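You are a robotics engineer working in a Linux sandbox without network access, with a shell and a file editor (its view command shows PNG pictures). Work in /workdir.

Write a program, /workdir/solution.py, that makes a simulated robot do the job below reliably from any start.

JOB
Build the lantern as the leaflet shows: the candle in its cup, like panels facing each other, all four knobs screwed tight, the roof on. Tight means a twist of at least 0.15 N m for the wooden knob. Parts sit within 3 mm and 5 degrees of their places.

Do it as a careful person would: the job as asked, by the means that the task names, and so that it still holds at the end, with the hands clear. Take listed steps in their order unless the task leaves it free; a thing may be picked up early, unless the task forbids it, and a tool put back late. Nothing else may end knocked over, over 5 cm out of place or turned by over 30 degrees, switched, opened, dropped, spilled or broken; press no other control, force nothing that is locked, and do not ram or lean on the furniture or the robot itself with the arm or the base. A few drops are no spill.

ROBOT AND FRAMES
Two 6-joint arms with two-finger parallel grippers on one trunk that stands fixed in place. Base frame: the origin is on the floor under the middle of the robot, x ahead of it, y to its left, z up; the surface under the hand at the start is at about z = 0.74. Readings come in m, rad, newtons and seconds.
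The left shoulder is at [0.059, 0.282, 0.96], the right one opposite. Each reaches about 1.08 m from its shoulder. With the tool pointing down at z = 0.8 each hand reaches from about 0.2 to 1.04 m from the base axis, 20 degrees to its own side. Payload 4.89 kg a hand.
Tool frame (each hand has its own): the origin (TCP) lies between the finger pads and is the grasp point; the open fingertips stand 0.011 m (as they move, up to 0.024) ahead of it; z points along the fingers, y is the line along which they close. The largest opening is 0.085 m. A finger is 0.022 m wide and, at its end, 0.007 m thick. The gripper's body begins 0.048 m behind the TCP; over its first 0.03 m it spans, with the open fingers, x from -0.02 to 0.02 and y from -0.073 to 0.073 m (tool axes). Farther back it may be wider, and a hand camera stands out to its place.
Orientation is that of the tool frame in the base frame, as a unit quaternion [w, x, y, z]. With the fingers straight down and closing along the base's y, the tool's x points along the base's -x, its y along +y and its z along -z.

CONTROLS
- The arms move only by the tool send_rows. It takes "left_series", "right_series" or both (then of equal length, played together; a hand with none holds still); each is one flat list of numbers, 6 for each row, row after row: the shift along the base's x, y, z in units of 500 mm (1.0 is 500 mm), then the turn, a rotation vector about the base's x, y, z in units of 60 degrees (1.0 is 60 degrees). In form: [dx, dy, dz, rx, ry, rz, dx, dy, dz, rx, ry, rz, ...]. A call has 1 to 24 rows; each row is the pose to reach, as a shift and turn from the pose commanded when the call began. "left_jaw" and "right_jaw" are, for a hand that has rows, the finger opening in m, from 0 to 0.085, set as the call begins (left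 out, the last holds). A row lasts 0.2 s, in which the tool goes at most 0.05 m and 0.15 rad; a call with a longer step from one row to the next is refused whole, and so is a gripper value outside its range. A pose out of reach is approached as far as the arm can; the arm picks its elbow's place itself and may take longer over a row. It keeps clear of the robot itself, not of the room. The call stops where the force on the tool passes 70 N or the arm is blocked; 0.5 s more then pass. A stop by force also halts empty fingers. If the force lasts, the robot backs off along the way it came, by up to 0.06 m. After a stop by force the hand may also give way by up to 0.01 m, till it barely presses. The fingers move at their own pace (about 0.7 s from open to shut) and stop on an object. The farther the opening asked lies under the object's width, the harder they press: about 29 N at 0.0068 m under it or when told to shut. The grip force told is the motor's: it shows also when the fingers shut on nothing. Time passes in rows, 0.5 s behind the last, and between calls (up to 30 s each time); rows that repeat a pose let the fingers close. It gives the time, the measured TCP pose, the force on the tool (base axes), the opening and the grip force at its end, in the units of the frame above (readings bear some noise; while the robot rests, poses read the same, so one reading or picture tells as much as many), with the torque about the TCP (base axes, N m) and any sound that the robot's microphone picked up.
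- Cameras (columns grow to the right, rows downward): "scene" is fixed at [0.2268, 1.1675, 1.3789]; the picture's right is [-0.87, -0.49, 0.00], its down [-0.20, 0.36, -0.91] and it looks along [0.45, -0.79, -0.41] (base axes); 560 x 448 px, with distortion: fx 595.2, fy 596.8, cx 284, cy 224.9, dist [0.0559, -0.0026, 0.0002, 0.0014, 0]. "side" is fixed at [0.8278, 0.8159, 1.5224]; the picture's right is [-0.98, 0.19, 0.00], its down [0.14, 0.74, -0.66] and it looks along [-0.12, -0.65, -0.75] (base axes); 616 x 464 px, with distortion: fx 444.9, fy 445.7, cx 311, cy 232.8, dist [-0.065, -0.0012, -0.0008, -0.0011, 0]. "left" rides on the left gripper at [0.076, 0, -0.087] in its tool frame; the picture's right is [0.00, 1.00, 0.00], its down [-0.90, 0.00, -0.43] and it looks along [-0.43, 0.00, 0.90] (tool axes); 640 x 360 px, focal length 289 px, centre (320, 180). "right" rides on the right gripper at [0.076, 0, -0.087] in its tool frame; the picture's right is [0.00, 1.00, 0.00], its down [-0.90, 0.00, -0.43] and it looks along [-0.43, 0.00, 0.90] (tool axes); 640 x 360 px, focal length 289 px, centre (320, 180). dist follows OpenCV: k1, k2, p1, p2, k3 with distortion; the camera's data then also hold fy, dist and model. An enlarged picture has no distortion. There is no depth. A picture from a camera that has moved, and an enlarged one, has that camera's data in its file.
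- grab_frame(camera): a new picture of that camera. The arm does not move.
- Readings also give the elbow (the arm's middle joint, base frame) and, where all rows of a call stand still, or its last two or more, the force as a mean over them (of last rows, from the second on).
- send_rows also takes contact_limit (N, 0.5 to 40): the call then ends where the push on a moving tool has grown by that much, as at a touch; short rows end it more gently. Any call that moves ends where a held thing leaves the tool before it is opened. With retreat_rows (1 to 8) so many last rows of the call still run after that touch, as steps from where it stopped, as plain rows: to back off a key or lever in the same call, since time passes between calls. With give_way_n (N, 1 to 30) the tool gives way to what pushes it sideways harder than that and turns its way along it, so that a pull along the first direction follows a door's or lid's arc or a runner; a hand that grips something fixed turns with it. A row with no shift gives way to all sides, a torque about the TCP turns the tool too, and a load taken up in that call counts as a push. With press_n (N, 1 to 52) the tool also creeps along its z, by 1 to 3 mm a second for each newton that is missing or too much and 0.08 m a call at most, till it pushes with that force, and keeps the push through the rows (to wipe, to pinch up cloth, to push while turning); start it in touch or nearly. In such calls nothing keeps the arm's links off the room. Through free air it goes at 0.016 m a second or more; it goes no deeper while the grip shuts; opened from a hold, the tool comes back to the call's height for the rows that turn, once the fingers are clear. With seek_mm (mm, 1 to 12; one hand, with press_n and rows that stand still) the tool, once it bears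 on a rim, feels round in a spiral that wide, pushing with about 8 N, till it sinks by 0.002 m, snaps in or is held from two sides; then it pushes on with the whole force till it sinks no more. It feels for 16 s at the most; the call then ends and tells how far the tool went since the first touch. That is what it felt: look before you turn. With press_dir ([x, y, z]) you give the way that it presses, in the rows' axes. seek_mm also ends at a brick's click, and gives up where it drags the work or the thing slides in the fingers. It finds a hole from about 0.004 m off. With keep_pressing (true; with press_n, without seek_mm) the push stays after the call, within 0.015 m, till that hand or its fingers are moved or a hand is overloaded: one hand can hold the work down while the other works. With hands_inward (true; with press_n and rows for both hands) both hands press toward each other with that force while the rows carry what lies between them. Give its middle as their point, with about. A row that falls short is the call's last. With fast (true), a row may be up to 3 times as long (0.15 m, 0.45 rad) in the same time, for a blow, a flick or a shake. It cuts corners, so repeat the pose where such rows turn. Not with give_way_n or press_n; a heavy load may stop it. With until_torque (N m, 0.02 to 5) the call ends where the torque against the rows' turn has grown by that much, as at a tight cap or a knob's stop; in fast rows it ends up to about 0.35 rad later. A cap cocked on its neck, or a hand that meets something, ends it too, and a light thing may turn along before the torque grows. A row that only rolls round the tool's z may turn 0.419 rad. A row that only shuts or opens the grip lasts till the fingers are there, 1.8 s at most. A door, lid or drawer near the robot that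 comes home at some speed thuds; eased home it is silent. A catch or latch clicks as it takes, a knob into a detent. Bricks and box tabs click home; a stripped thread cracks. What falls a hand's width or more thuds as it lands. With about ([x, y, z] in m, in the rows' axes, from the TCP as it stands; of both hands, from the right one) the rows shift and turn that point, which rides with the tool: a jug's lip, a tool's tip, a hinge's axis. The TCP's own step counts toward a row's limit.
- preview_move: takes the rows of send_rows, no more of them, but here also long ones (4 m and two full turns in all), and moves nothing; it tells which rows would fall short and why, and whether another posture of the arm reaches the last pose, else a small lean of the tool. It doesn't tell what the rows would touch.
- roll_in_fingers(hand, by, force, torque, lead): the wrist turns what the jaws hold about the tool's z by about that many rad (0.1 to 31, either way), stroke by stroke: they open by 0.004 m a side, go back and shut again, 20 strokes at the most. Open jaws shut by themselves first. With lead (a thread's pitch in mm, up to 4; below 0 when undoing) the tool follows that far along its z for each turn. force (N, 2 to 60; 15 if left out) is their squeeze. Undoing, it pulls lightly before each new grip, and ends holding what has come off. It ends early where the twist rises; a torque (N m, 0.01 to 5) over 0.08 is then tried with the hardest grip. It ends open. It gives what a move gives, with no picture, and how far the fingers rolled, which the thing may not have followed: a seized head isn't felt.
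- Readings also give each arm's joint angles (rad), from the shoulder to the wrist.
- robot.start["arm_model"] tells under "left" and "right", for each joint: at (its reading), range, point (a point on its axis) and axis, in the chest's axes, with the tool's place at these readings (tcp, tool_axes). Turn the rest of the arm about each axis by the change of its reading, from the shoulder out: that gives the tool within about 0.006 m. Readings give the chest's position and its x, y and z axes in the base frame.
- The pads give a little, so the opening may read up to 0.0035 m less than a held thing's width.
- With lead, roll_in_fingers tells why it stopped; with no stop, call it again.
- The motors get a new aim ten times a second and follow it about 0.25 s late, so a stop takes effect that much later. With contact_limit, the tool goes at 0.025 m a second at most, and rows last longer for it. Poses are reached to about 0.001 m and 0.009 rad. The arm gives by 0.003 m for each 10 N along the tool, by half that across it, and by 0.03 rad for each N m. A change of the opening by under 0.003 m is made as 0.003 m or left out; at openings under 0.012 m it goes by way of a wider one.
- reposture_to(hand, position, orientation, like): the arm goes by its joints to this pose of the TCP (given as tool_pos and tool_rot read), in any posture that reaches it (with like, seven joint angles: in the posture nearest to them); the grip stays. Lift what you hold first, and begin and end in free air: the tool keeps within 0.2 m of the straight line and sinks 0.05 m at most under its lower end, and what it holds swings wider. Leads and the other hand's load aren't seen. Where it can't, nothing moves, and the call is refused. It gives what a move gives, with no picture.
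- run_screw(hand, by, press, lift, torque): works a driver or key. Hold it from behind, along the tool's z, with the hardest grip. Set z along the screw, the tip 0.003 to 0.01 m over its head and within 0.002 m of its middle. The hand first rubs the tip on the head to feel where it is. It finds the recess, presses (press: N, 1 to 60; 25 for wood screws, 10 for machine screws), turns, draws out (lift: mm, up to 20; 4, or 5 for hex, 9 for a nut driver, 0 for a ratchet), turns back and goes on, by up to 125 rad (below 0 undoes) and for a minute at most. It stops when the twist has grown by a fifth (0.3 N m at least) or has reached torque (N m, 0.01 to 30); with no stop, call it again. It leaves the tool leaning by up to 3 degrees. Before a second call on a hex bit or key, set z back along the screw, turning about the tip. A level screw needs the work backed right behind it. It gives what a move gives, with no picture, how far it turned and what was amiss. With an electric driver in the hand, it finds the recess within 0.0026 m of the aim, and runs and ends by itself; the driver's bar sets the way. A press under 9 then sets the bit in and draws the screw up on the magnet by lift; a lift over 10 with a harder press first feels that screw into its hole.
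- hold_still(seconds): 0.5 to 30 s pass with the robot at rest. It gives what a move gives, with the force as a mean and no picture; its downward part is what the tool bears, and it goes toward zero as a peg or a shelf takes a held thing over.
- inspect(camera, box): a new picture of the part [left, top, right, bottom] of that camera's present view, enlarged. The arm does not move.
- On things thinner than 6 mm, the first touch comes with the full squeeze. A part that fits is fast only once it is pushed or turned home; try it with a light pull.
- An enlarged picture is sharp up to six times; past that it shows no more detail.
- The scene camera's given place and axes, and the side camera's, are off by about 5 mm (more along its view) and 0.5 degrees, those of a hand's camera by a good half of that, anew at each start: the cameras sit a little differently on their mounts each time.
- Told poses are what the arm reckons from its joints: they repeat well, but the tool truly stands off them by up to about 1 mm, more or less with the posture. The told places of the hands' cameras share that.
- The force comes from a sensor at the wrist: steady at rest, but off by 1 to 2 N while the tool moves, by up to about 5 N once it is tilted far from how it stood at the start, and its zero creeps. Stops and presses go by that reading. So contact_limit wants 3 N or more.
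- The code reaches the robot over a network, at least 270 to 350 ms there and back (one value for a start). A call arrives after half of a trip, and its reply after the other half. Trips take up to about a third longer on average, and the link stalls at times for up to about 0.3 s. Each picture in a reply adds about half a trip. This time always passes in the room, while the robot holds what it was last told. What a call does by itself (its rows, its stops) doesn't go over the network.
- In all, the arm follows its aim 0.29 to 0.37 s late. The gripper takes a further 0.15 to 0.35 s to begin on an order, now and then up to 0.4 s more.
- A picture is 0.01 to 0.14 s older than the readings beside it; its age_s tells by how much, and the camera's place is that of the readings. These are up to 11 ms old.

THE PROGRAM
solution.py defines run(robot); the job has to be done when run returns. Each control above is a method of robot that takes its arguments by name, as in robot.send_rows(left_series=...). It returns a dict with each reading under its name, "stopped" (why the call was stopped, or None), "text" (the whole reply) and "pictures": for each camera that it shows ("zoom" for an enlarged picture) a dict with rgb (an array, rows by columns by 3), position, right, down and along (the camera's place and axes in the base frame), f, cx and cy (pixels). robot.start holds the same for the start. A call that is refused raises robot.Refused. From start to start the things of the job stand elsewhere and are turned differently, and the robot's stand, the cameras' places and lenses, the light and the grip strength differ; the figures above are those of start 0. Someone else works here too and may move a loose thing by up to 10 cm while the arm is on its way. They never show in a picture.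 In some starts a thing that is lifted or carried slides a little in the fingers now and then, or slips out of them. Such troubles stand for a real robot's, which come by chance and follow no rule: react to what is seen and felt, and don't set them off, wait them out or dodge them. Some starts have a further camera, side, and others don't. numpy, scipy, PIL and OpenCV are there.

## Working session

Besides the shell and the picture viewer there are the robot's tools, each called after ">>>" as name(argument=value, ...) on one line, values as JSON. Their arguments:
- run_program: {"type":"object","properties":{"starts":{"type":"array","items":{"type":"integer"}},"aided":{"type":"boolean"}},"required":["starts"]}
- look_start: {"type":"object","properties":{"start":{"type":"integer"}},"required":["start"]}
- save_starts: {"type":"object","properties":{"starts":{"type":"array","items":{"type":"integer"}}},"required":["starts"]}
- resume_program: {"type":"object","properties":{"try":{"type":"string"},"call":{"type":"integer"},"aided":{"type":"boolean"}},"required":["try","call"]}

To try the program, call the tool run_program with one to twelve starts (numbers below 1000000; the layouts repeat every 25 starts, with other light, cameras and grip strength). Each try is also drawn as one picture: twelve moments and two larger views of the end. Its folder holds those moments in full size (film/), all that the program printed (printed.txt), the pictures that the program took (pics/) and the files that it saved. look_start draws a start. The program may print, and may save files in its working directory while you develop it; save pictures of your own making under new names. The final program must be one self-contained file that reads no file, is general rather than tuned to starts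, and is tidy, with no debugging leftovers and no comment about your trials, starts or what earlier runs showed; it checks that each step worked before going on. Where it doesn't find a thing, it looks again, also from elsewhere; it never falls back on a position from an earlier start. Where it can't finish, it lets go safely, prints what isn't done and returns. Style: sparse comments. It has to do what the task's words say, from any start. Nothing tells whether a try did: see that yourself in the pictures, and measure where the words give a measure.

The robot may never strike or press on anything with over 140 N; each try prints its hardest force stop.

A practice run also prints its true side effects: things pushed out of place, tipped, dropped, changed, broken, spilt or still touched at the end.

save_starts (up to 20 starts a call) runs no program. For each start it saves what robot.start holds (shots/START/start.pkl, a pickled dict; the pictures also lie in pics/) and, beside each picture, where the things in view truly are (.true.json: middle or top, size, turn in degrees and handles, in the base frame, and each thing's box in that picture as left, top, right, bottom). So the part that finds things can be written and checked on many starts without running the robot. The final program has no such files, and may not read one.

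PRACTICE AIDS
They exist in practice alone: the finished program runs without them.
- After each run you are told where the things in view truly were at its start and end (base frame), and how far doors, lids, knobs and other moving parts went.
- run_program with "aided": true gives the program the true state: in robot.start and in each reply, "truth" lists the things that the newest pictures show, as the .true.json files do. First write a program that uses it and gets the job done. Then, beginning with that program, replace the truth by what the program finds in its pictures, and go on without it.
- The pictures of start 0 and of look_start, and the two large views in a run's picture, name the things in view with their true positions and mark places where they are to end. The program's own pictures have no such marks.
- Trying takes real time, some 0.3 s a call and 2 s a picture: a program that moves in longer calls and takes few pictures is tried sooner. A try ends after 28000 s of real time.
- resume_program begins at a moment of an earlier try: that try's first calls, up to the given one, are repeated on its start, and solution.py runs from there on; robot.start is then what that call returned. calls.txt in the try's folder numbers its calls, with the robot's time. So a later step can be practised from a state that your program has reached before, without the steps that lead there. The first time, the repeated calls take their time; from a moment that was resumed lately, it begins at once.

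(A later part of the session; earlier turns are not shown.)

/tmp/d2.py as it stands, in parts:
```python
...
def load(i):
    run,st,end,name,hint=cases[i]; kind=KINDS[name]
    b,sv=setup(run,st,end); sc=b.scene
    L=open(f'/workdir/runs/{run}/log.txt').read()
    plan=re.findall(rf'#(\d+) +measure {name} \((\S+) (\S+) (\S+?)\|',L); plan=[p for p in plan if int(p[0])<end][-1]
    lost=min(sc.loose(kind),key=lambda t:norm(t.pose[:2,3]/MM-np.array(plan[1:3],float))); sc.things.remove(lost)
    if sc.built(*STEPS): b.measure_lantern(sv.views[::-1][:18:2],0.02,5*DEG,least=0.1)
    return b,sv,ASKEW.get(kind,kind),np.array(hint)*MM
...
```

>>> run_program(starts=[147,148,149,150,151,152,153,154,155,156])

```text
start 147: the program ran to its end; ended at 1583 s after 438 calls; force stops 0; side effects: none; picture: runs/058_start147/film.png
truly, at the start (base frame, m): lantern base middle [0.792, -0.018, 0.815], turned -161.0 degrees; candle cup middle [1.062, -0.244, 0.749], turned -69.0 degrees; flameless candle middle [0.752, -0.221, 0.778], turned 77.0 degrees; corner post middle [0.863, 0.314, 0.795], turned -96.0 degrees; corner post middle [0.887, 0.398, 0.795], turned -130.0 degrees; corner post middle [0.938, 0.283, 0.795], turned -103.0 degrees; corner post middle [0.838, 0.397, 0.795], turned -111.0 degrees; arched panel middle [0.812, 0.165, 0.799], turned -90.0 degrees; crossed panel middle [0.854, 0.165, 0.799], turned -90.0 degrees; arched panel middle [0.896, 0.165, 0.799], turned -90.0 degrees; crossed panel middle [0.938, 0.165, 0.799], turned -90.0 degrees; top frame middle [0.882, -0.27, 0.746], turned -100.0 degrees; lantern roof middle [1.064, -0.377, 0.771], turned 55.0 degrees; wooden knob middle [0.737, -0.335, 0.753], turned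 177.0 degrees; wooden knob middle [0.716, -0.283, 0.753], turned 105.0 degrees; wooden knob middle [0.687, -0.175, 0.753], turned 143.0 degrees
truly, at the end (base frame, m): lantern base middle [0.71, -0.016, 0.815], turned 179.0 degrees; candle cup middle [0.711, -0.016, 0.771], turned -54.0 degrees; flameless candle middle [0.711, -0.017, 0.804], turned 77.0 degrees; corner post middle [0.657, 0.039, 0.817], turned -91.0 degrees; corner post middle [0.655, -0.069, 0.817], turned 179.0 degrees; corner post middle [0.764, -0.071, 0.817], turned -90.0 degrees; corner post middle [0.765, 0.038, 0.817], turned -91.0 degrees; arched panel middle [0.711, 0.039, 0.819], turned 179.0 degrees; crossed panel middle [0.657, -0.014, 0.819], turned 89.0 degrees; arched panel middle [0.71, -0.07, 0.819], turned 179.0 degrees; crossed panel middle [0.764, -0.016, 0.819], turned -91.0 degrees; top frame middle [0.71, -0.016, 0.878], turned -91.0 degrees; lantern roof middle [0.711, -0.016, 0.908], turned 89.0 degrees; wooden knob middle [0.655, -0.069, 0.897], turned -79.0 degrees; wooden knob middle [0.657, 0.039, 0.897], turned -119.0 degrees; wooden knob middle [0.763, -0.07, 0.897], turned 179.0 degrees
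The lantern is built.

start 148: the program ran to its end; ended at 1705 s after 493 calls; force stops 0; side effects: none; picture: runs/058_start148/film.png
truly, at the start (base frame, m): lantern base middle [0.849, 0.013, 0.815], turned -178.0 degrees; candle cup middle [0.695, -0.046, 0.749], turned -98.0 degrees; flameless candle middle [0.77, -0.231, 0.778], turned -106.0 degrees; corner post middle [0.685, 0.209, 0.795], turned -88.0 degrees; corner post middle [0.812, 0.411, 0.795], turned -99.0 degrees; corner post middle [0.779, 0.346, 0.795], turned -78.0 degrees; corner post middle [0.913, 0.408, 0.795], turned -74.0 degrees; arched panel middle [0.762, 0.215, 0.799], turned -90.0 degrees; crossed panel middle [0.804, 0.215, 0.799], turned -90.0 degrees; arched panel middle [0.846, 0.215, 0.799], turned -90.0 degrees; crossed panel middle [0.888, 0.215, 0.799], turned -90.0 degrees; top frame middle [0.945, -0.188, 0.746], turned -114.0 degrees; lantern roof middle [1.051, -0.446, 0.771], turned 52.0 degrees; wooden knob middle [0.691, -0.466, 0.753], turned -150.0 degrees; wooden knob middle [0.689, -0.349, 0.753], turned -12.0 degrees; wooden knob middle [0.93, -0.362, 0.753], turned -71.0 degrees
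truly, at the end (base frame, m): lantern base middle [0.723, 0.015, 0.815], turned 170.0 degrees; candle cup middle [0.724, 0.016, 0.771], turned -93.0 degrees; flameless candle middle [0.724, 0.016, 0.804], turned -85.0 degrees; corner post middle [0.786, 0.059, 0.817], turned -100.0 degrees; corner post middle [0.661, -0.029, 0.817], turned -100.0 degrees; corner post middle [0.679, 0.078, 0.817], turned -100.0 degrees; corner post middle [0.767, -0.047, 0.817], turned -101.0 degrees; arched panel middle [0.732, 0.068, 0.819], turned 170.0 degrees; crossed panel middle [0.67, 0.025, 0.819], turned 80.0 degrees; arched panel middle [0.714, -0.038, 0.819], turned -10.0 degrees; crossed panel middle [0.777, 0.007, 0.819], turned -100.0 degrees; top frame middle [0.724, 0.015, 0.878], turned -100.0 degrees; lantern roof middle [0.724, 0.016, 0.908], turned 80.0 degrees; wooden knob middle [0.68, 0.077, 0.897], turned 5.0 degrees; wooden knob middle [0.661, -0.029, 0.897], turned 95.0 degrees; wooden knob middle [0.786, 0.059, 0.897], turned 49.0 degrees
Setback: the arched panel slipped out of the fingers
The lantern is built.

start 149: the program ran to its end; ended at 1624 s after 461 calls; force stops 0; side effects: none; picture: runs/058_start149/film.png
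truly, at the start (base frame, m): lantern base middle [0.928, -0.083, 0.815], turned -103.0 degrees; candle cup middle [0.66, -0.351, 0.749], turned -83.0 degrees; flameless candle middle [0.759, -0.1, 0.778], turned 88.0 degrees; corner post middle [0.668, 0.168, 0.795], turned -76.0 degrees; corner post middle [0.782, 0.29, 0.795], turned -108.0 degrees; corner post middle [0.881, 0.263, 0.795], turned -116.0 degrees; corner post middle [0.916, 0.206, 0.795], turned -74.0 degrees; arched panel middle [0.762, 0.115, 0.799], turned -90.0 degrees; crossed panel middle [0.804, 0.115, 0.799], turned -90.0 degrees; arched panel middle [0.846, 0.115, 0.799], turned -90.0 degrees; crossed panel middle [0.888, 0.115, 0.799], turned -90.0 degrees; top frame middle [0.806, -0.338, 0.746], turned -102.0 degrees; lantern roof middle [0.754, -0.544, 0.771], turned 37.0 degrees; wooden knob middle [1.116, -0.501, 0.753], turned -174.0 degrees; wooden knob middle [0.947, -0.329, 0.753], turned 169.0 degrees; wooden knob middle [0.964, -0.255, 0.753], turned 168.0 degrees
truly, at the end (base frame, m): lantern base middle [0.676, -0.065, 0.815], turned -138.0 degrees; candle cup middle [0.676, -0.065, 0.771], turned -115.0 degrees; flameless candle middle [0.675, -0.065, 0.804], turned 55.0 degrees; corner post middle [0.679, 0.011, 0.817], turned -48.0 degrees; corner post middle [0.599, -0.062, 0.817], turned -138.0 degrees; corner post middle [0.673, -0.141, 0.817], turned -138.0 degrees; corner post middle [0.752, -0.069, 0.817], turned -138.0 degrees; arched panel middle [0.636, -0.101, 0.819], turned -47.0 degrees; crossed panel middle [0.639, -0.026, 0.819], turned 42.0 degrees; arched panel middle [0.715, -0.029, 0.819], turned -47.0 degrees; crossed panel middle [0.712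, -0.104, 0.819], turned -138.0 degrees; top frame middle [0.676, -0.064, 0.878], turned -48.0 degrees; lantern roof middle [0.675, -0.064, 0.908], turned 43.0 degrees; wooden knob middle [0.6, -0.062, 0.897], turned -38.0 degrees; wooden knob middle [0.679, 0.011, 0.897], turned -34.0 degrees; wooden knob middle [0.752, -0.068, 0.897], turned -126.0 degrees
The lantern is built.

start 150: the program ran to its end; ended at 1684 s after 479 calls; force stops 0; side effects: none; picture: runs/058_start150/film.png
truly, at the start (base frame, m): lantern base middle [0.887, 0.13, 0.815], turned -97.0 degrees; candle cup middle [0.637, 0.151, 0.749], turned 94.0 degrees; flameless candle middle [0.747, 0.188, 0.778], turned -22.0 degrees; corner post middle [0.761, 0.482, 0.795], turned -102.0 degrees; corner post middle [0.785, 0.545, 0.795], turned -81.0 degrees; corner post middle [0.978, 0.347, 0.795], turned -100.0 degrees; corner post middle [0.858, 0.547, 0.795], turned -116.0 degrees; arched panel middle [0.762, 0.315, 0.799], turned -90.0 degrees; crossed panel middle [0.804, 0.315, 0.799], turned -90.0 degrees; arched panel middle [0.846, 0.315, 0.799], turned -90.0 degrees; crossed panel middle [0.888, 0.315, 0.799], turned -90.0 degrees; top frame middle [0.998, -0.127, 0.746], turned 180.0 degrees; lantern roof middle [0.797, -0.12, 0.771], turned 57.0 degrees; wooden knob middle [0.967, -0.256, 0.753], turned -32.0 degrees; wooden knob middle [0.888, -0.293, 0.753], turned 81.0 degrees; wooden knob middle [0.802, -0.31, 0.753], turned 140.0 degrees
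truly, at the end (base frame, m): lantern base middle [0.725, 0.038, 0.815], turned -70.0 degrees; candle cup middle [0.725, 0.038, 0.771], turned 54.0 degrees; flameless candle middle [0.725, 0.039, 0.804], turned -16.0 degrees; corner post middle [0.757, 0.108, 0.817], turned -70.0 degrees; corner post middle [0.655, 0.07, 0.817], turned -160.0 degrees; corner post middle [0.794, 0.006, 0.817], turned -69.0 degrees; corner post middle [0.694, -0.031, 0.817], turned 110.0 degrees; arched panel middle [0.705, 0.089, 0.819], turned -160.0 degrees; crossed panel middle [0.674, 0.02, 0.819], turned 111.0 degrees; arched panel middle [0.744, -0.012, 0.819], turned -160.0 degrees; crossed panel middle [0.776, 0.058, 0.819], turned -70.0 degrees; top frame middle [0.724, 0.038, 0.878], turned -160.0 degrees; lantern roof middle [0.724, 0.038, 0.908], turned 110.0 degrees; wooden knob middle [0.757, 0.107, 0.897], turned 74.0 degrees; wooden knob middle [0.656, 0.07, 0.897], turned 169.0 degrees; wooden knob middle [0.694, -0.032, 0.897], turned -103.0 degrees
The lantern is built.

start 151: the program ran to its end; ended at 1890 s after 594 calls; force stops 0; side effects: none; picture: runs/058_start151/film.png
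truly, at the start (base frame, m): lantern base middle [0.883, -0.095, 0.815], turned -161.0 degrees; candle cup middle [0.704, -0.111, 0.749], turned -156.0 degrees; flameless candle middle [0.823, -0.286, 0.778], turned 63.0 degrees; corner post middle [0.847, 0.253, 0.795], turned -117.0 degrees; corner post middle [0.747, 0.197, 0.795], turned -91.0 degrees; corner post middle [1.016, 0.235, 0.795], turned -70.0 degrees; corner post middle [0.85, 0.3, 0.795], turned -61.0 degrees; arched panel middle [0.812, 0.115, 0.799], turned -90.0 degrees; crossed panel middle [0.854, 0.115, 0.799], turned -90.0 degrees; arched panel middle [0.896, 0.115, 0.799], turned -90.0 degrees; crossed panel middle [0.938, 0.115, 0.799], turned -90.0 degrees; top frame middle [1.115, -0.509, 0.746], turned 7.0 degrees; lantern roof middle [0.846, -0.586, 0.771], turned -152.0 degrees; wooden knob middle [1.052, -0.247, 0.753], turned -13.0 degrees; wooden knob middle [0.815, -0.46, 0.753], turned -136.0 degrees; wooden knob middle [0.962, -0.248, 0.753], turned 59.0 degrees
truly, at the end (base frame, m): lantern base middle [0.73, -0.015, 0.815], turned -117.0 degrees; candle cup middle [0.73, -0.014, 0.771], turned 178.0 degrees; flameless candle middle [0.731, -0.014, 0.804], turned 70.0 degrees; corner post middle [0.753, -0.088, 0.817], turned -117.0 degrees; corner post middle [0.657, -0.039, 0.817], turned -117.0 degrees; corner post middle [0.803, 0.009, 0.817], turned -117.0 degrees; corner post middle [0.706, 0.057, 0.817], turned -27.0 degrees; arched panel middle [0.706, -0.064, 0.819], turned -27.0 degrees; crossed panel middle [0.682, 0.009, 0.819], turned 63.0 degrees; arched panel middle [0.754, 0.033, 0.819], turned -26.0 degrees; crossed panel middle [0.778, -0.038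, 0.819], turned -117.0 degrees; top frame middle [0.729, -0.015, 0.878], turned 63.0 degrees; lantern roof middle [0.729, -0.016, 0.908], turned -117.0 degrees; wooden knob middle [0.706, 0.057, 0.897], turned 70.0 degrees; wooden knob middle [0.754, -0.088, 0.897], turned -58.0 degrees; wooden knob middle [0.657, -0.039, 0.897], turned 168.0 degrees
Setback: the post slipped out of the fingers
Setback: the roof slipped out of the fingers
The lantern is built.

start 152: the program ran to its end; ended at 1665 s after 473 calls; force stops 0; side effects: none; picture: runs/058_start152/film.png
truly, at the start (base frame, m): lantern base middle [0.917, 0.08, 0.815], turned 168.0 degrees; candle cup middle [0.668, -0.286, 0.749], turned -2.0 degrees; flameless candle middle [0.718, -0.061, 0.778], turned -159.0 degrees; corner post middle [0.91, 0.353, 0.795], turned -88.0 degrees; corner post middle [0.689, 0.455, 0.795], turned -86.0 degrees; corner post middle [0.818, 0.424, 0.795], turned -111.0 degrees; corner post middle [1.01, 0.481, 0.795], turned -82.0 degrees; arched panel middle [0.762, 0.265, 0.799], turned -90.0 degrees; crossed panel middle [0.804, 0.265, 0.799], turned -90.0 degrees; arched panel middle [0.846, 0.265, 0.799], turned -90.0 degrees; crossed panel middle [0.888, 0.265, 0.799], turned -90.0 degrees; top frame middle [0.947, -0.188, 0.746], turned 153.0 degrees; lantern roof middle [0.899, -0.363, 0.771], turned 179.0 degrees; wooden knob middle [0.666, -0.397, 0.753], turned -111.0 degrees; wooden knob middle [0.958, -0.476, 0.753], turned -16.0 degrees; wooden knob middle [0.768, -0.256, 0.753], turned -168.0 degrees
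truly, at the end (base frame, m): lantern base middle [0.687, 0.1, 0.815], turned 129.0 degrees; candle cup middle [0.688, 0.1, 0.771], turned 28.0 degrees; flameless candle middle [0.689, 0.101, 0.804], turned -134.0 degrees; corner post middle [0.763, 0.092, 0.817], turned -140.0 degrees; corner post middle [0.68, 0.024, 0.817], turned -140.0 degrees; corner post middle [0.611, 0.107, 0.817], turned -140.0 degrees; corner post middle [0.695, 0.176, 0.817], turned -141.0 degrees; arched panel middle [0.646, 0.066, 0.819], turned -50.0 degrees; crossed panel middle [0.653, 0.142, 0.819], turned 40.0 degrees; arched panel middle [0.728, 0.134, 0.819], turned -51.0 degrees; crossed panel middle [0.722, 0.058, 0.819], turned -141.0 degrees; top frame middle [0.688, 0.099, 0.878], turned -140.0 degrees; lantern roof middle [0.688, 0.098, 0.908], turned -140.0 degrees; wooden knob middle [0.611, 0.107, 0.897], turned 12.0 degrees; wooden knob middle [0.695, 0.176, 0.897], turned 97.0 degrees; wooden knob middle [0.68, 0.024, 0.897], turned -36.0 degrees
Setback: the cup is not where it was
The lantern is built.

start 153: the program ran to its end; ended at 3210 s after 1170 calls; force stops 0; side effects: none; picture: runs/058_start153/film.png
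truly, at the start (base frame, m): lantern base middle [0.778, 0.018, 0.815], turned 142.0 degrees; candle cup middle [0.954, 0.017, 0.749], turned 74.0 degrees; flameless candle middle [0.66, -0.413, 0.778], turned 71.0 degrees; corner post middle [0.656, 0.279, 0.795], turned -114.0 degrees; corner post middle [0.938, 0.325, 0.795], turned -98.0 degrees; corner post middle [1.0, 0.374, 0.795], turned -47.0 degrees; corner post middle [0.768, 0.392, 0.795], turned -78.0 degrees; arched panel middle [0.762, 0.215, 0.799], turned -90.0 degrees; crossed panel middle [0.804, 0.215, 0.799], turned -90.0 degrees; arched panel middle [0.846, 0.215, 0.799], turned -90.0 degrees; crossed panel middle [0.888, 0.215, 0.799], turned -90.0 degrees; top frame middle [0.934, -0.238, 0.746], turned -99.0 degrees; lantern roof middle [0.868, -0.47, 0.771], turned -41.0 degrees; wooden knob middle [0.794, -0.371, 0.753], turned -178.0 degrees; wooden knob middle [0.763, -0.323, 0.753], turned -33.0 degrees; wooden knob middle [0.712, -0.249, 0.753], turned -75.0 degrees
truly, at the end (base frame, m): lantern base middle [0.726, 0.012, 0.815], turned 143.0 degrees; candle cup middle [0.726, 0.011, 0.771], turned 98.0 degrees; flameless candle middle [0.725, 0.011, 0.804], turned 77.0 degrees; corner post middle [0.65, 0.001, 0.817], turned -127.0 degrees; corner post middle [0.716, 0.087, 0.817], turned -128.0 degrees; corner post middle [0.801, 0.022, 0.817], turned -127.0 degrees; corner post middle [0.736, -0.064, 0.817], turned -127.0 degrees; arched panel middle [0.693, -0.031, 0.819], turned -37.0 degrees; crossed panel middle [0.682, 0.044, 0.819], turned 53.0 degrees; arched panel middle [0.758, 0.055, 0.819], turned -37.0 degrees; crossed panel middle [0.769, -0.022, 0.819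], turned -127.0 degrees; top frame middle [0.725, 0.012, 0.878], turned -127.0 degrees; lantern roof middle [0.724, 0.012, 0.908], turned 53.0 degrees; wooden knob middle [0.802, 0.022, 0.897], turned -69.0 degrees; wooden knob middle [0.716, 0.087, 0.897], turned 69.0 degrees; wooden knob middle [0.737, -0.064, 0.897], turned -22.0 degrees
Setback: the roof does not sit in its place
Setback: no way is clear to move the roof
Setback: the roof does not go in
Setback: no way is clear to move the roof
Setback: no way is clear to move the roof
Setback: no way is clear to move the roof
Setback: no way is clear to move the roof
Setback: no way is clear to move the roof
Setback: no way is clear to move the roof
The lantern is built.

start 154: the program ran to its end; ended at 1746 s after 521 calls; force stops 0; side effects: none; picture: runs/058_start154/film.png
truly, at the start (base frame, m): lantern base middle [0.747, 0.156, 0.815], turned -72.0 degrees; candle cup middle [0.716, -0.383, 0.749], turned -9.0 degrees; flameless candle middle [0.898, 0.107, 0.778], turned -93.0 degrees; corner post middle [0.762, 0.452, 0.795], turned -78.0 degrees; corner post middle [0.845, 0.495, 0.795], turned -61.0 degrees; corner post middle [0.982, 0.341, 0.795], turned -68.0 degrees; corner post middle [0.99, 0.459, 0.795], turned -47.0 degrees; arched panel middle [0.762, 0.315, 0.799], turned -90.0 degrees; crossed panel middle [0.804, 0.315, 0.799], turned -90.0 degrees; arched panel middle [0.846, 0.315, 0.799], turned -90.0 degrees; crossed panel middle [0.888, 0.315, 0.799], turned -90.0 degrees; top frame middle [0.753, -0.067, 0.746], turned 154.0 degrees; lantern roof middle [0.772, -0.27, 0.771], turned 149.0 degrees; wooden knob middle [0.9, 0.021, 0.753], turned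 -97.0 degrees; wooden knob middle [0.903, -0.236, 0.753], turned -102.0 degrees; wooden knob middle [0.946, -0.408, 0.753], turned 143.0 degrees
truly, at the end (base frame, m): lantern base middle [0.675, 0.113, 0.815], turned -50.0 degrees; candle cup middle [0.676, 0.114, 0.771], turned 17.0 degrees; flameless candle middle [0.677, 0.113, 0.804], turned -83.0 degrees; corner post middle [0.669, 0.037, 0.817], turned -140.0 degrees; corner post middle [0.599, 0.119, 0.817], turned -140.0 degrees; corner post middle [0.751, 0.107, 0.817], turned -140.0 degrees; corner post middle [0.681, 0.189, 0.817], turned -139.0 degrees; arched panel middle [0.634, 0.078, 0.819], turned -49.0 degrees; crossed panel middle [0.64, 0.154, 0.819], turned 41.0 degrees; arched panel middle [0.717, 0.148, 0.819], turned -49.0 degrees; crossed panel middle [0.71, 0.072, 0.819], turned -140.0 degrees; top frame middle [0.675, 0.114, 0.878], turned 130.0 degrees; lantern roof middle [0.676, 0.114, 0.908], turned 131.0 degrees; wooden knob middle [0.681, 0.19, 0.897], turned 6.0 degrees; wooden knob middle [0.599, 0.12, 0.897], turned 11.0 degrees; wooden knob middle [0.669, 0.037, 0.897], turned -79.0 degrees
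The lantern is built.

start 155: the program ran to its end; ended at 1921 s after 581 calls; force stops 0; side effects: none; picture: runs/058_start155/film.png
truly, at the start (base frame, m): lantern base middle [0.86, -0.068, 0.815], turned 1.0 degrees; candle cup middle [0.665, -0.061, 0.749], turned 149.0 degrees; flameless candle middle [0.747, -0.275, 0.778], turned 81.0 degrees; corner post middle [0.654, 0.222, 0.795], turned -99.0 degrees; corner post middle [0.906, 0.413, 0.795], turned -126.0 degrees; corner post middle [0.954, 0.234, 0.795], turned -113.0 degrees; corner post middle [1.024, 0.377, 0.795], turned -64.0 degrees; arched panel middle [0.762, 0.165, 0.799], turned -90.0 degrees; crossed panel middle [0.804, 0.165, 0.799], turned -90.0 degrees; arched panel middle [0.846, 0.165, 0.799], turned -90.0 degrees; crossed panel middle [0.888, 0.165, 0.799], turned -90.0 degrees; top frame middle [0.908, -0.337, 0.746], turned 97.0 degrees; lantern roof middle [0.967, -0.545, 0.771], turned -122.0 degrees; wooden knob middle [0.807, -0.548, 0.753], turned 45.0 degrees; wooden knob middle [0.801, -0.465, 0.753], turned 0.0 degrees; wooden knob middle [0.79, -0.342, 0.753], turned -133.0 degrees
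truly, at the end (base frame, m): lantern base middle [0.712, -0.025, 0.815], turned -17.0 degrees; candle cup middle [0.712, -0.025, 0.771], turned 118.0 degrees; flameless candle middle [0.711, -0.024, 0.804], turned 111.0 degrees; corner post middle [0.78, 0.012, 0.817], turned -107.0 degrees; corner post middle [0.676, 0.042, 0.817], turned 163.0 degrees; corner post middle [0.748, -0.093, 0.817], turned -106.0 degrees; corner post middle [0.645, -0.062, 0.817], turned -107.0 degrees; arched panel middle [0.727, 0.027, 0.819], turned 163.0 degrees; crossed panel middle [0.66, -0.008, 0.819], turned 73.0 degrees; arched panel middle [0.696, -0.077, 0.819], turned -17.0 degrees; crossed panel middle [0.764, -0.04, 0.819], turned -107.0 degrees; top frame middle [0.711, -0.026, 0.878], turned 163.0 degrees; lantern roof middle [0.712, -0.026, 0.908], turned -107.0 degrees; wooden knob middle [0.645, -0.061, 0.897], turned -177.0 degrees; wooden knob middle [0.78, 0.011, 0.897], turned 133.0 degrees; wooden knob middle [0.676, 0.042, 0.897], turned -3.0 degrees
Setback: the cup is not where it was
Setback: the post slipped out of the fingers
The lantern is built.

start 156: the program ran to its end; ended at 1616 s after 458 calls; force stops 0; side effects: none; picture: runs/058_start156/film.png
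truly, at the start (base frame, m): lantern base middle [0.812, -0.051, 0.815], turned -1.0 degrees; candle cup middle [0.649, -0.173, 0.749], turned -96.0 degrees; flameless candle middle [0.961, -0.314, 0.778], turned -77.0 degrees; corner post middle [0.687, 0.23, 0.795], turned -61.0 degrees; corner post middle [0.812, 0.231, 0.795], turned -119.0 degrees; corner post middle [0.82, 0.285, 0.795], turned -68.0 degrees; corner post middle [0.891, 0.211, 0.795], turned -61.0 degrees; arched panel middle [0.762, 0.115, 0.799], turned -90.0 degrees; crossed panel middle [0.804, 0.115, 0.799], turned -90.0 degrees; arched panel middle [0.846, 0.115, 0.799], turned -90.0 degrees; crossed panel middle [0.888, 0.115, 0.799], turned -90.0 degrees; top frame middle [0.806, -0.27, 0.746], turned 9.0 degrees; lantern roof middle [1.09, -0.298, 0.771], turned 54.0 degrees; wooden knob middle [0.705, -0.416, 0.753], turned -44.0 degrees; wooden knob middle [0.956, -0.473, 0.753], turned -29.0 degrees; wooden knob middle [0.673, -0.259, 0.753], turned 63.0 degrees
truly, at the end (base frame, m): lantern base middle [0.697, -0.054, 0.815], turned -31.0 degrees; candle cup middle [0.696, -0.054, 0.771], turned -97.0 degrees; flameless candle middle [0.696, -0.054, 0.804], turned -48.0 degrees; corner post middle [0.622, -0.073, 0.817], turned -31.0 degrees; corner post middle [0.771, -0.035, 0.817], turned -121.0 degrees; corner post middle [0.678, 0.02, 0.817], turned -121.0 degrees; corner post middle [0.716, -0.128, 0.817], turned -121.0 degrees; arched panel middle [0.669, -0.1, 0.819], turned -31.0 degrees; crossed panel middle [0.651, -0.026, 0.819], turned 59.0 degrees; arched panel middle [0.725, -0.008, 0.819], turned -31.0 degrees; crossed panel middle [0.743, -0.081, 0.819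], turned -121.0 degrees; top frame middle [0.697, -0.054, 0.878], turned 60.0 degrees; lantern roof middle [0.696, -0.054, 0.908], turned 60.0 degrees; wooden knob middle [0.771, -0.036, 0.897], turned 73.0 degrees; wooden knob middle [0.678, 0.02, 0.897], turned 70.0 degrees; wooden knob middle [0.715, -0.128, 0.897], turned 118.0 degrees
Setback: the post slipped out of the fingers
The lantern is built.
```

```bash
cd /workdir && d=runs/058_start153 && ls $d && ls $d/pics | grep png | wc -l && grep -n "roll_in" $d/calls.txt | tail -2 | cut -c1-150 && awk 'NR>=395 && NR<=440' $d/calls.txt | cut -c1-110; cat mont.py | head -20
```

```text
calls.txt
film
film.png
pics
printed.txt
solution.py
306
444:444 1539.4 s roll_in_fingers
446:446 1591.5 s roll_in_fingers
395 1182.1 s roll_in_fingers
396 1183.8 s send_rows
397 1186.6 s send_rows
398 1186.9 s grab_frame
399 1187.5 s inspect
400 1191.6 s send_rows
401 1192.0 s grab_frame
402 1192.5 s inspect
403 1195.8 s send_rows
404 1197.4 s send_rows
405 1199.2 s send_rows
406 1204.9 s send_rows
407 1210.3 s send_rows
408 1215.7 s send_rows
409 1216.9 s send_rows
410 1217.3 s grab_frame
411 1217.8 s inspect
412 1220.0 s send_rows
413 1221.5 s send_rows
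414 1222.7 s send_rows
415 1224.8 s send_rows
416 1226.4 s send_rows
417 1268.8 s roll_in_fingers
418 1270.0 s send_rows
419 1336.3 s roll_in_fingers
420 1337.5 s send_rows
421 1386.8 s roll_in_fingers
422 1388.4 s send_rows
423 1391.2 s send_rows
424 1391.5 s grab_frame
425 1392.1 s inspect
426 1396.9 s send_rows
427 1397.3 s grab_frame
428 1397.8 s inspect
429 1401.1 s send_rows
430 1402.9 s send_rows
431 1404.7 s send_rows
432 1410.4 s send_rows
433 1415.9 s send_rows
434 1418.7 s send_rows
435 1419.9 s send_rows
436 1420.2 s grab_frame
437 1420.7 s inspect
438 1423.0 s send_rows
439 1424.3 s send_rows
440 1426.5 s send_rows
import sys
from PIL import Image
def mont(files,out,cols=3,scale=1.0):
    ims=[Image.open(f).convert('RGB') for f in files]
    w=max(i.width for i in ims);h=max(i.height for i in ims)
    rows=(len(ims)+cols-1)//cols
    W=Image.new('RGB',(w*cols,h*rows))
    for k,i in enumerate(ims): W.paste(i,((k%cols)*w,(k//cols)*h))
    if scale!=1: W=W.resize((int(W.width*scale),int(W.height*scale)),Image.LANCZOS)
    W.save(out)
if __name__=='__main__':
    mont(sys.argv[4:],sys.argv[1],int(sys.argv[2]),float(sys.argv[3]))
```

```bash
cd /workdir && d=runs/058_start153 && awk 'NR>=446 && NR<=485 {printf "%s:%s ",$1,substr($4,1,4)}' $d/calls.txt; echo; ls $d/pics | grep png | sed -n '86,130p' | tr '\n' ' '; python3 - <<'EOF'
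import json,glob
for f in sorted(glob.glob('/workdir/runs/058_start153/pics/*.json'))[92:116]:
    j=json.load(open(f)); print(f.split('/')[-1], [round(x,3) for x in j['position']], [round(x,2) for x in j['along']])
EOF
```

```text
446:roll 447:send 448:send 449:grab 450:insp 451:send 452:grab 453:send 454:send 455:send 456:send 457:send 458:send 459:send 460:send 461:grab 462:insp 463:send 464:send 465:send 466:send 467:send 468:send 469:send 470:send 471:send 472:send 473:send 474:send 475:send 476:send 477:send 478:send 479:send 480:send 481:send 482:send 483:send 484:send 485:send 
1105_right.png 1107_right.png 1109_right.png 1112_left.png 1114_left.png 1116_left.png 1118_left.png 1120_left.png 1122_left.png 1124_left.png 1126_left.png 1128_left.png 1131_right.png 1134_right.png 1136_right.png 1138_right.png 1140_right.png 1142_right.png 1144_right.png 1146_right.png 1148_right.png 1151_left.png 1153_left.png 1155_left.png 1157_left.png 1159_left.png 1161_left.png 1163_left.png 1165_left.png 1167_left.png 1170_right.png 1172_right.png 1174_right.png 1176_right.png 1178_right.png 1180_right.png 1182_right.png 1184_right.png 1186_right.png 1190_left.png 1192_left.png 1194_left.png 1196_left.png 1198_left.png 119_right.png 1120_left.json [0.658, 0.074, 1.078] [0.79, 0.36, -0.5]
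1122_left.json [0.757, -0.026, 1.137] [-0.04, 0.43, -0.9]
1124_left.json [0.787, 0.174, 1.137] [-0.04, 0.43, -0.9]
1126_left.json [0.806, 0.373, 1.137] [-0.03, 0.43, -0.9]
1128_left.json [0.668, 0.41, 1.077] [0.87, 0.08, -0.49]
1131_right.json [0.531, -0.369, 1.137] [0.39, -0.18, -0.9]
1134_right.json [0.726, -0.554, 1.138] [0.3, 0.3, -0.9]
1136_right.json [0.726, -0.354, 1.137] [0.31, 0.31, -0.9]
1138_right.json [0.696, -0.154, 1.137] [0.3, 0.31, -0.9]
1140_right.json [0.658, -0.072, 1.078] [0.79, -0.37, -0.49]
1142_right.json [0.757, 0.026, 1.137] [-0.04, -0.43, -0.9]
1144_right.json [0.786, -0.174, 1.137] [-0.04, -0.43, -0.9]
1146_right.json [0.807, -0.374, 1.137] [-0.04, -0.43, -0.9]
1148_right.json [0.668, -0.41, 1.078] [0.86, -0.08, -0.5]
1151_left.json [0.531, 0.432, 1.137] [0.38, -0.18, -0.9]
1153_left.json [0.786, 0.576, 1.137] [-0.04, -0.43, -0.9]
1155_left.json [0.786, 0.376, 1.137] [-0.04, -0.43, -0.9]
1157_left.json [0.756, 0.175, 1.138] [-0.03, -0.43, -0.9]
1159_left.json [0.658, 0.168, 1.078] [0.79, -0.37, -0.49]
1161_left.json [0.696, -0.004, 1.137] [0.31, 0.31, -0.9]
1163_left.json [0.727, 0.196, 1.137] [0.3, 0.3, -0.91]
1165_left.json [0.746, 0.396, 1.137] [0.3, 0.31, -0.9]
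1167_left.json [0.701, 0.499, 1.077] [0.62, -0.62, -0.49]
1170_right.json [0.53, -0.432, 1.137] [0.39, 0.18, -0.9]
```

```bash
cd /workdir && d=runs/058_start153 && awk 'NR>=486 && NR<=545 && $4!="send_rows" {printf "%s:%s ",$1,substr($4,1,4)}' $d/calls.txt; echo; ls $d/pics | grep png | sort -n | awk -F_ '$1>=449 && $1<=760' | tr '\n' ' '; F=$(ls $d/pics | grep png | sort -n | awk -F_ -v d=$d '$1>=449 {print d"/pics/"$0}' | head -12); python3 mont.py m.png 3 0.8 $F
```

```text
506:grab 507:insp 514:grab 515:insp 517:grab 518:insp 520:grab 521:insp 524:grab 526:grab 528:grab 530:grab 532:grab 534:grab 536:grab 538:grab 540:grab 543:grab 545:grab 
452_right.png 453_zoom.png 456_right.png 457_zoom.png 465_right.png 466_zoom.png 481_right.png 482_zoom.png 484_right.png 485_zoom.png 494_right.png 495_zoom.png 508_right.png 509_zoom.png 511_right.png 521_right.png 522_zoom.png 566_right.png 567_zoom.png 575_right.png 576_zoom.png 578_right.png 579_zoom.png 581_right.png 582_zoom.png 585_left.png 587_left.png 589_left.png 591_left.png 593_left.png 595_left.png 597_left.png 599_left.png 601_left.png 604_right.png 606_right.png 608_right.png 610_right.png 612_right.png 614_right.png 616_right.png 619_right.png 621_right.png 624_left.png 626_left.png 628_left.png 630_left.png 632_left.png 634_left.png 636_left.png 638_left.png 640_left.png 643_right.png 645_right.png 647_right.png 649_right.png 651_right.png 654_right.png 656_right.png 658_right.png 660_right.png 663_left.png 669_left.png 670_zoom.png 714_left.png 715_zoom.png 760_left.png 
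```

View /workdir/m.png

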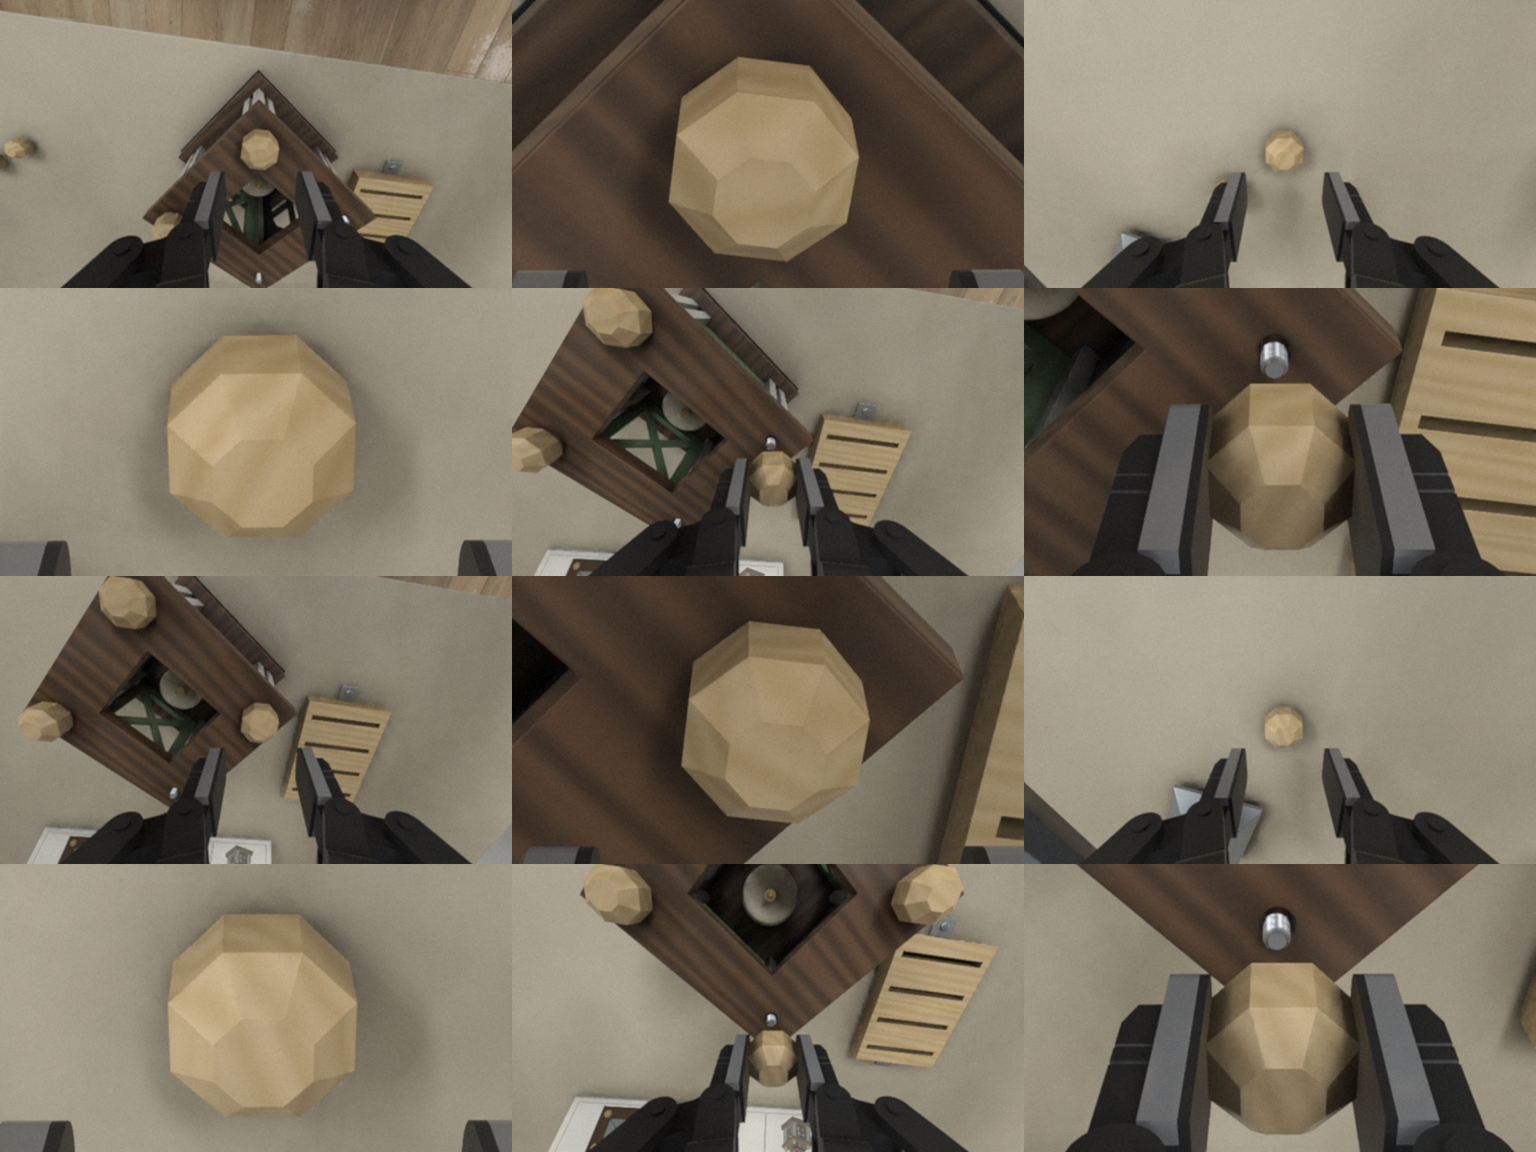

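```bash
cd /workdir && d=runs/058_start153 && F=""; for n in 511_right 521_right 522_zoom 566_right 567_zoom 575_right 576_zoom 579_zoom 582_zoom 663_left 669_left 670_zoom; do F="$F $d/pics/$n.png"; done; python3 mont.py m.png 3 0.8 $F;  ls $d/pics | grep png | sort -n | awk -F_ '$1>=760 && $1<=900' | tr '\n' ' '
```

```text
760_left.png 761_zoom.png 805_left.png 806_zoom.png 851_left.png 852_zoom.png 897_left.png 898_zoom.png 
```

View /workdir/m.png

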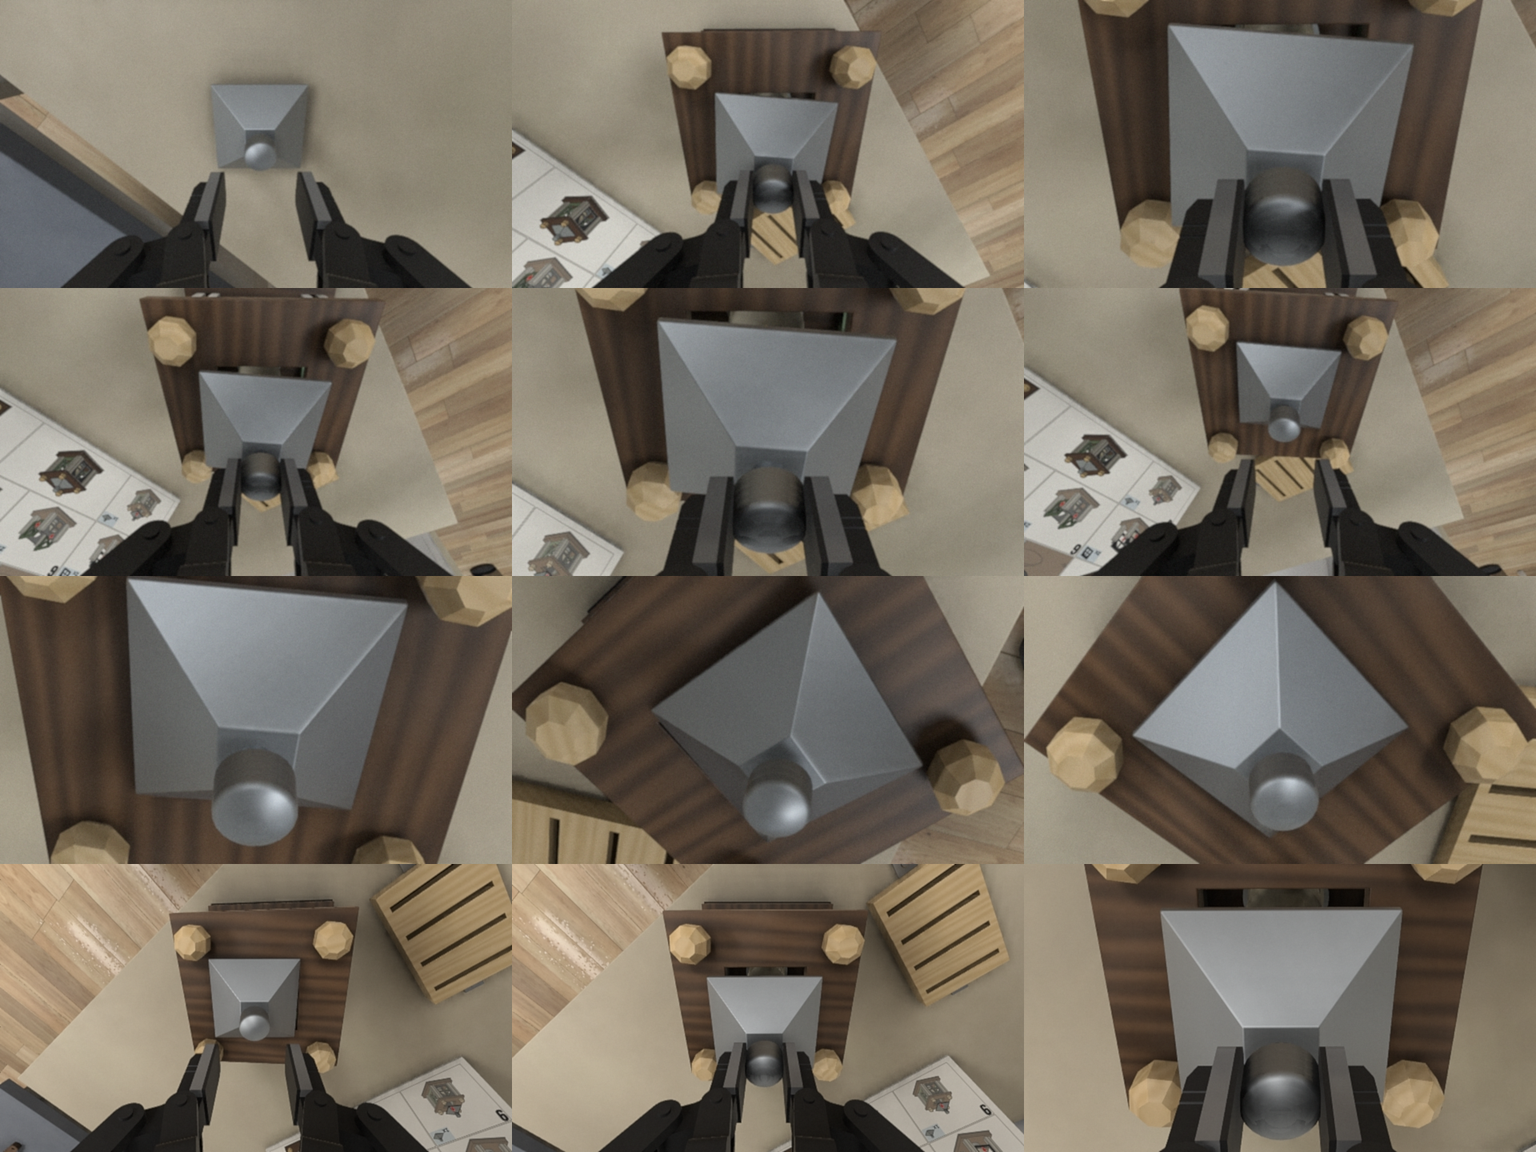

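```bash
cd /workdir && d=runs/058_start153 && ls $d/pics | grep png | sort -n | awk -F_ '$1>=900 && $1<=975' | tr '\n' ' '; F=""; for n in 715_zoom 806_zoom 898_zoom; do F="$F $d/pics/$n.png"; done; F="$F $(ls $d/pics | grep png | sort -n | awk -F_ -v d=$d '$1>=900 {print d"/pics/"$0}' | sed -n '1p;5p;7p')"; echo $F; python3 mont.py m.png 3 0.7 $F; sed -n '/^class Thing/,/^class Scene/p' src/f_plan.py; grep -n "ROOF\b" src/*.py | cut -c1-170; grep -n "PERCHED =\|RESTING =\|RESTING, PERCHED" src/*.py
```

```text
941_left.png 957_left.png 959_left.png 961_left.png 964_left.png 966_left.png 968_left.png 970_left.png 972_left.png 974_left.png runs/058_start153/pics/715_zoom.png runs/058_start153/pics/806_zoom.png runs/058_start153/pics/898_zoom.png runs/058_start153/pics/941_left.png runs/058_start153/pics/964_left.png runs/058_start153/pics/968_left.png
class Thing:
    """Something on the table, in the form that it is seen and held by. Once built in, seat is its pose on the base."""

    def __init__(self, form, T, spread=RESTING):
        self.kind, self.pose, self.spread = form.role, T, spread
        self.form = form if self.fallen else self.kind
        self.seat, self.tight, self.moves = None, False, 0
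        self.either_way = self.fallen and self.kind in REVERSIBLE

    @property
    def shape(self):
        return self.form.shape

    @property
    def fallen(self):
        return bool(lean(self.pose) > 45 * DEG)

    @property
    def on_trial(self):
        """A post's ends look alike, but only its foot slips into the socket."""
        return self.kind is POST and self.either_way

    def lookalikes(self):
        """Other poses in which it would look much the same from afar, each with the swing that is left open."""
        if self.kind is KNOB:
            place = shift(*apply(self.pose, self.shape.middle)[:2], lowest(self.shape, self.pose))
            return [(place @ rot_z(turn) @ rest, min(period, np.pi) / 2)
                    for rest, period in KNOB.upright + KNOB.tipped for turn in np.arange(0, period, np.pi)]
        return [(self.end_for_end(), 2 * DEG)] * (self.kind is ARCHED and self.fallen)

    def end_for_end(self):
        return spun(self.pose, self.shape.middle, np.pi * self.pose[:3, 1])


Transfer = collections.namedtuple("Transfer", "hand thing grasp opening target hover cost")


def tilt_cost(T, slant=LEVEL):
    """Nothing for a tool that points down; infinite where it leans too far or its jaws close too far off the level."""
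    tilt = np.arccos((-T[..., 2, 2]).clip(-1, 1))
    return np.where((tilt < 70 * DEG) & (np.abs(T[..., 2, 1]) < np.sin(slant)), 1.5 * tilt ** 2 + 0.3 * tilt, np.inf)


def awkwardness(hand, T, opening, rise, slant=LEVEL):
    """The cost of having the tool at these poses and raising it; infinite where it would touch the table."""
    costs = tilt_cost(T, slant) + np.maximum(hand.strain(T), hand.strain(raised(T, rise)))
    finite = np.isfinite(costs)
    heights = (T[finite][:, 2, :3] @ gripper(round(opening / MM)).vertices.T).min(1) + T[finite][:, 2, 3]
    costs[finite] += np.where(heights < TABLE + 1.2 * MM, np.inf, 0)
    return costs


def rim_points(vertices):
    """Points round the shadow of a convex body on the table."""
    corners = vertices[ConvexHull(vertices[:, :2]).vertices, :2]
    corners = corners[::1 + len(corners) // 13]
    return np.vstack([np.linspace(a, b, 1 + int(norm(b - a) / 0.01), endpoint=False) for a, b in loop(corners)])


def heading_vector(angle):
    return np.stack([np.cos(angle), np.sin(angle)], -1)


def drawn(states, rod, bearing, distance):
    """Where the base (x, y, heading) gets when one rod is raised and led off at a bearing: the far corner trails."""
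    facing = states[..., 2] + (rod + 0.5) * np.pi / 2
    swing = bearing - 2 * np.arctan(np.tan(bearing / 2) * np.exp(-distance / TRAILER))
    middle = (states[..., :2] + ROD_CIRCLE * (heading_vector(facing) - heading_vector(facing + swing))
              + distance[..., None] * heading_vector(facing + bearing))
    return np.concatenate([middle, (states[..., 2] + swing)[..., None]], -1)


class Scene:
src/b_parts.py:207:ROOF = Kind("roof", make_roof(), (-0.2, -0.17, -0.03), 1, 22,
src/g_job.py:32:         ROOF: Step([site(z=FRAME_TOP - 7)], [7], FRAME)}
src/g_job.py:125:        kinds = LEAFLET, BASE, RACK, ARCHED, CROSSED, FRAME, ROOF, CUP, POST, CANDLE, KNOB
src/g_job.py:231:        parts = scene.built(FRAME, KNOB, ROOF) or scene.built(*STEPS)
src/c_vision.py:6:RESTING = np.array([0.02, 0.02, 0.001, 0.002, 0.002, 0.3])
src/c_vision.py:7:PERCHED = np.array([0.02, 0.02, 0.004, 0.06, 0.06, 0.3])
```

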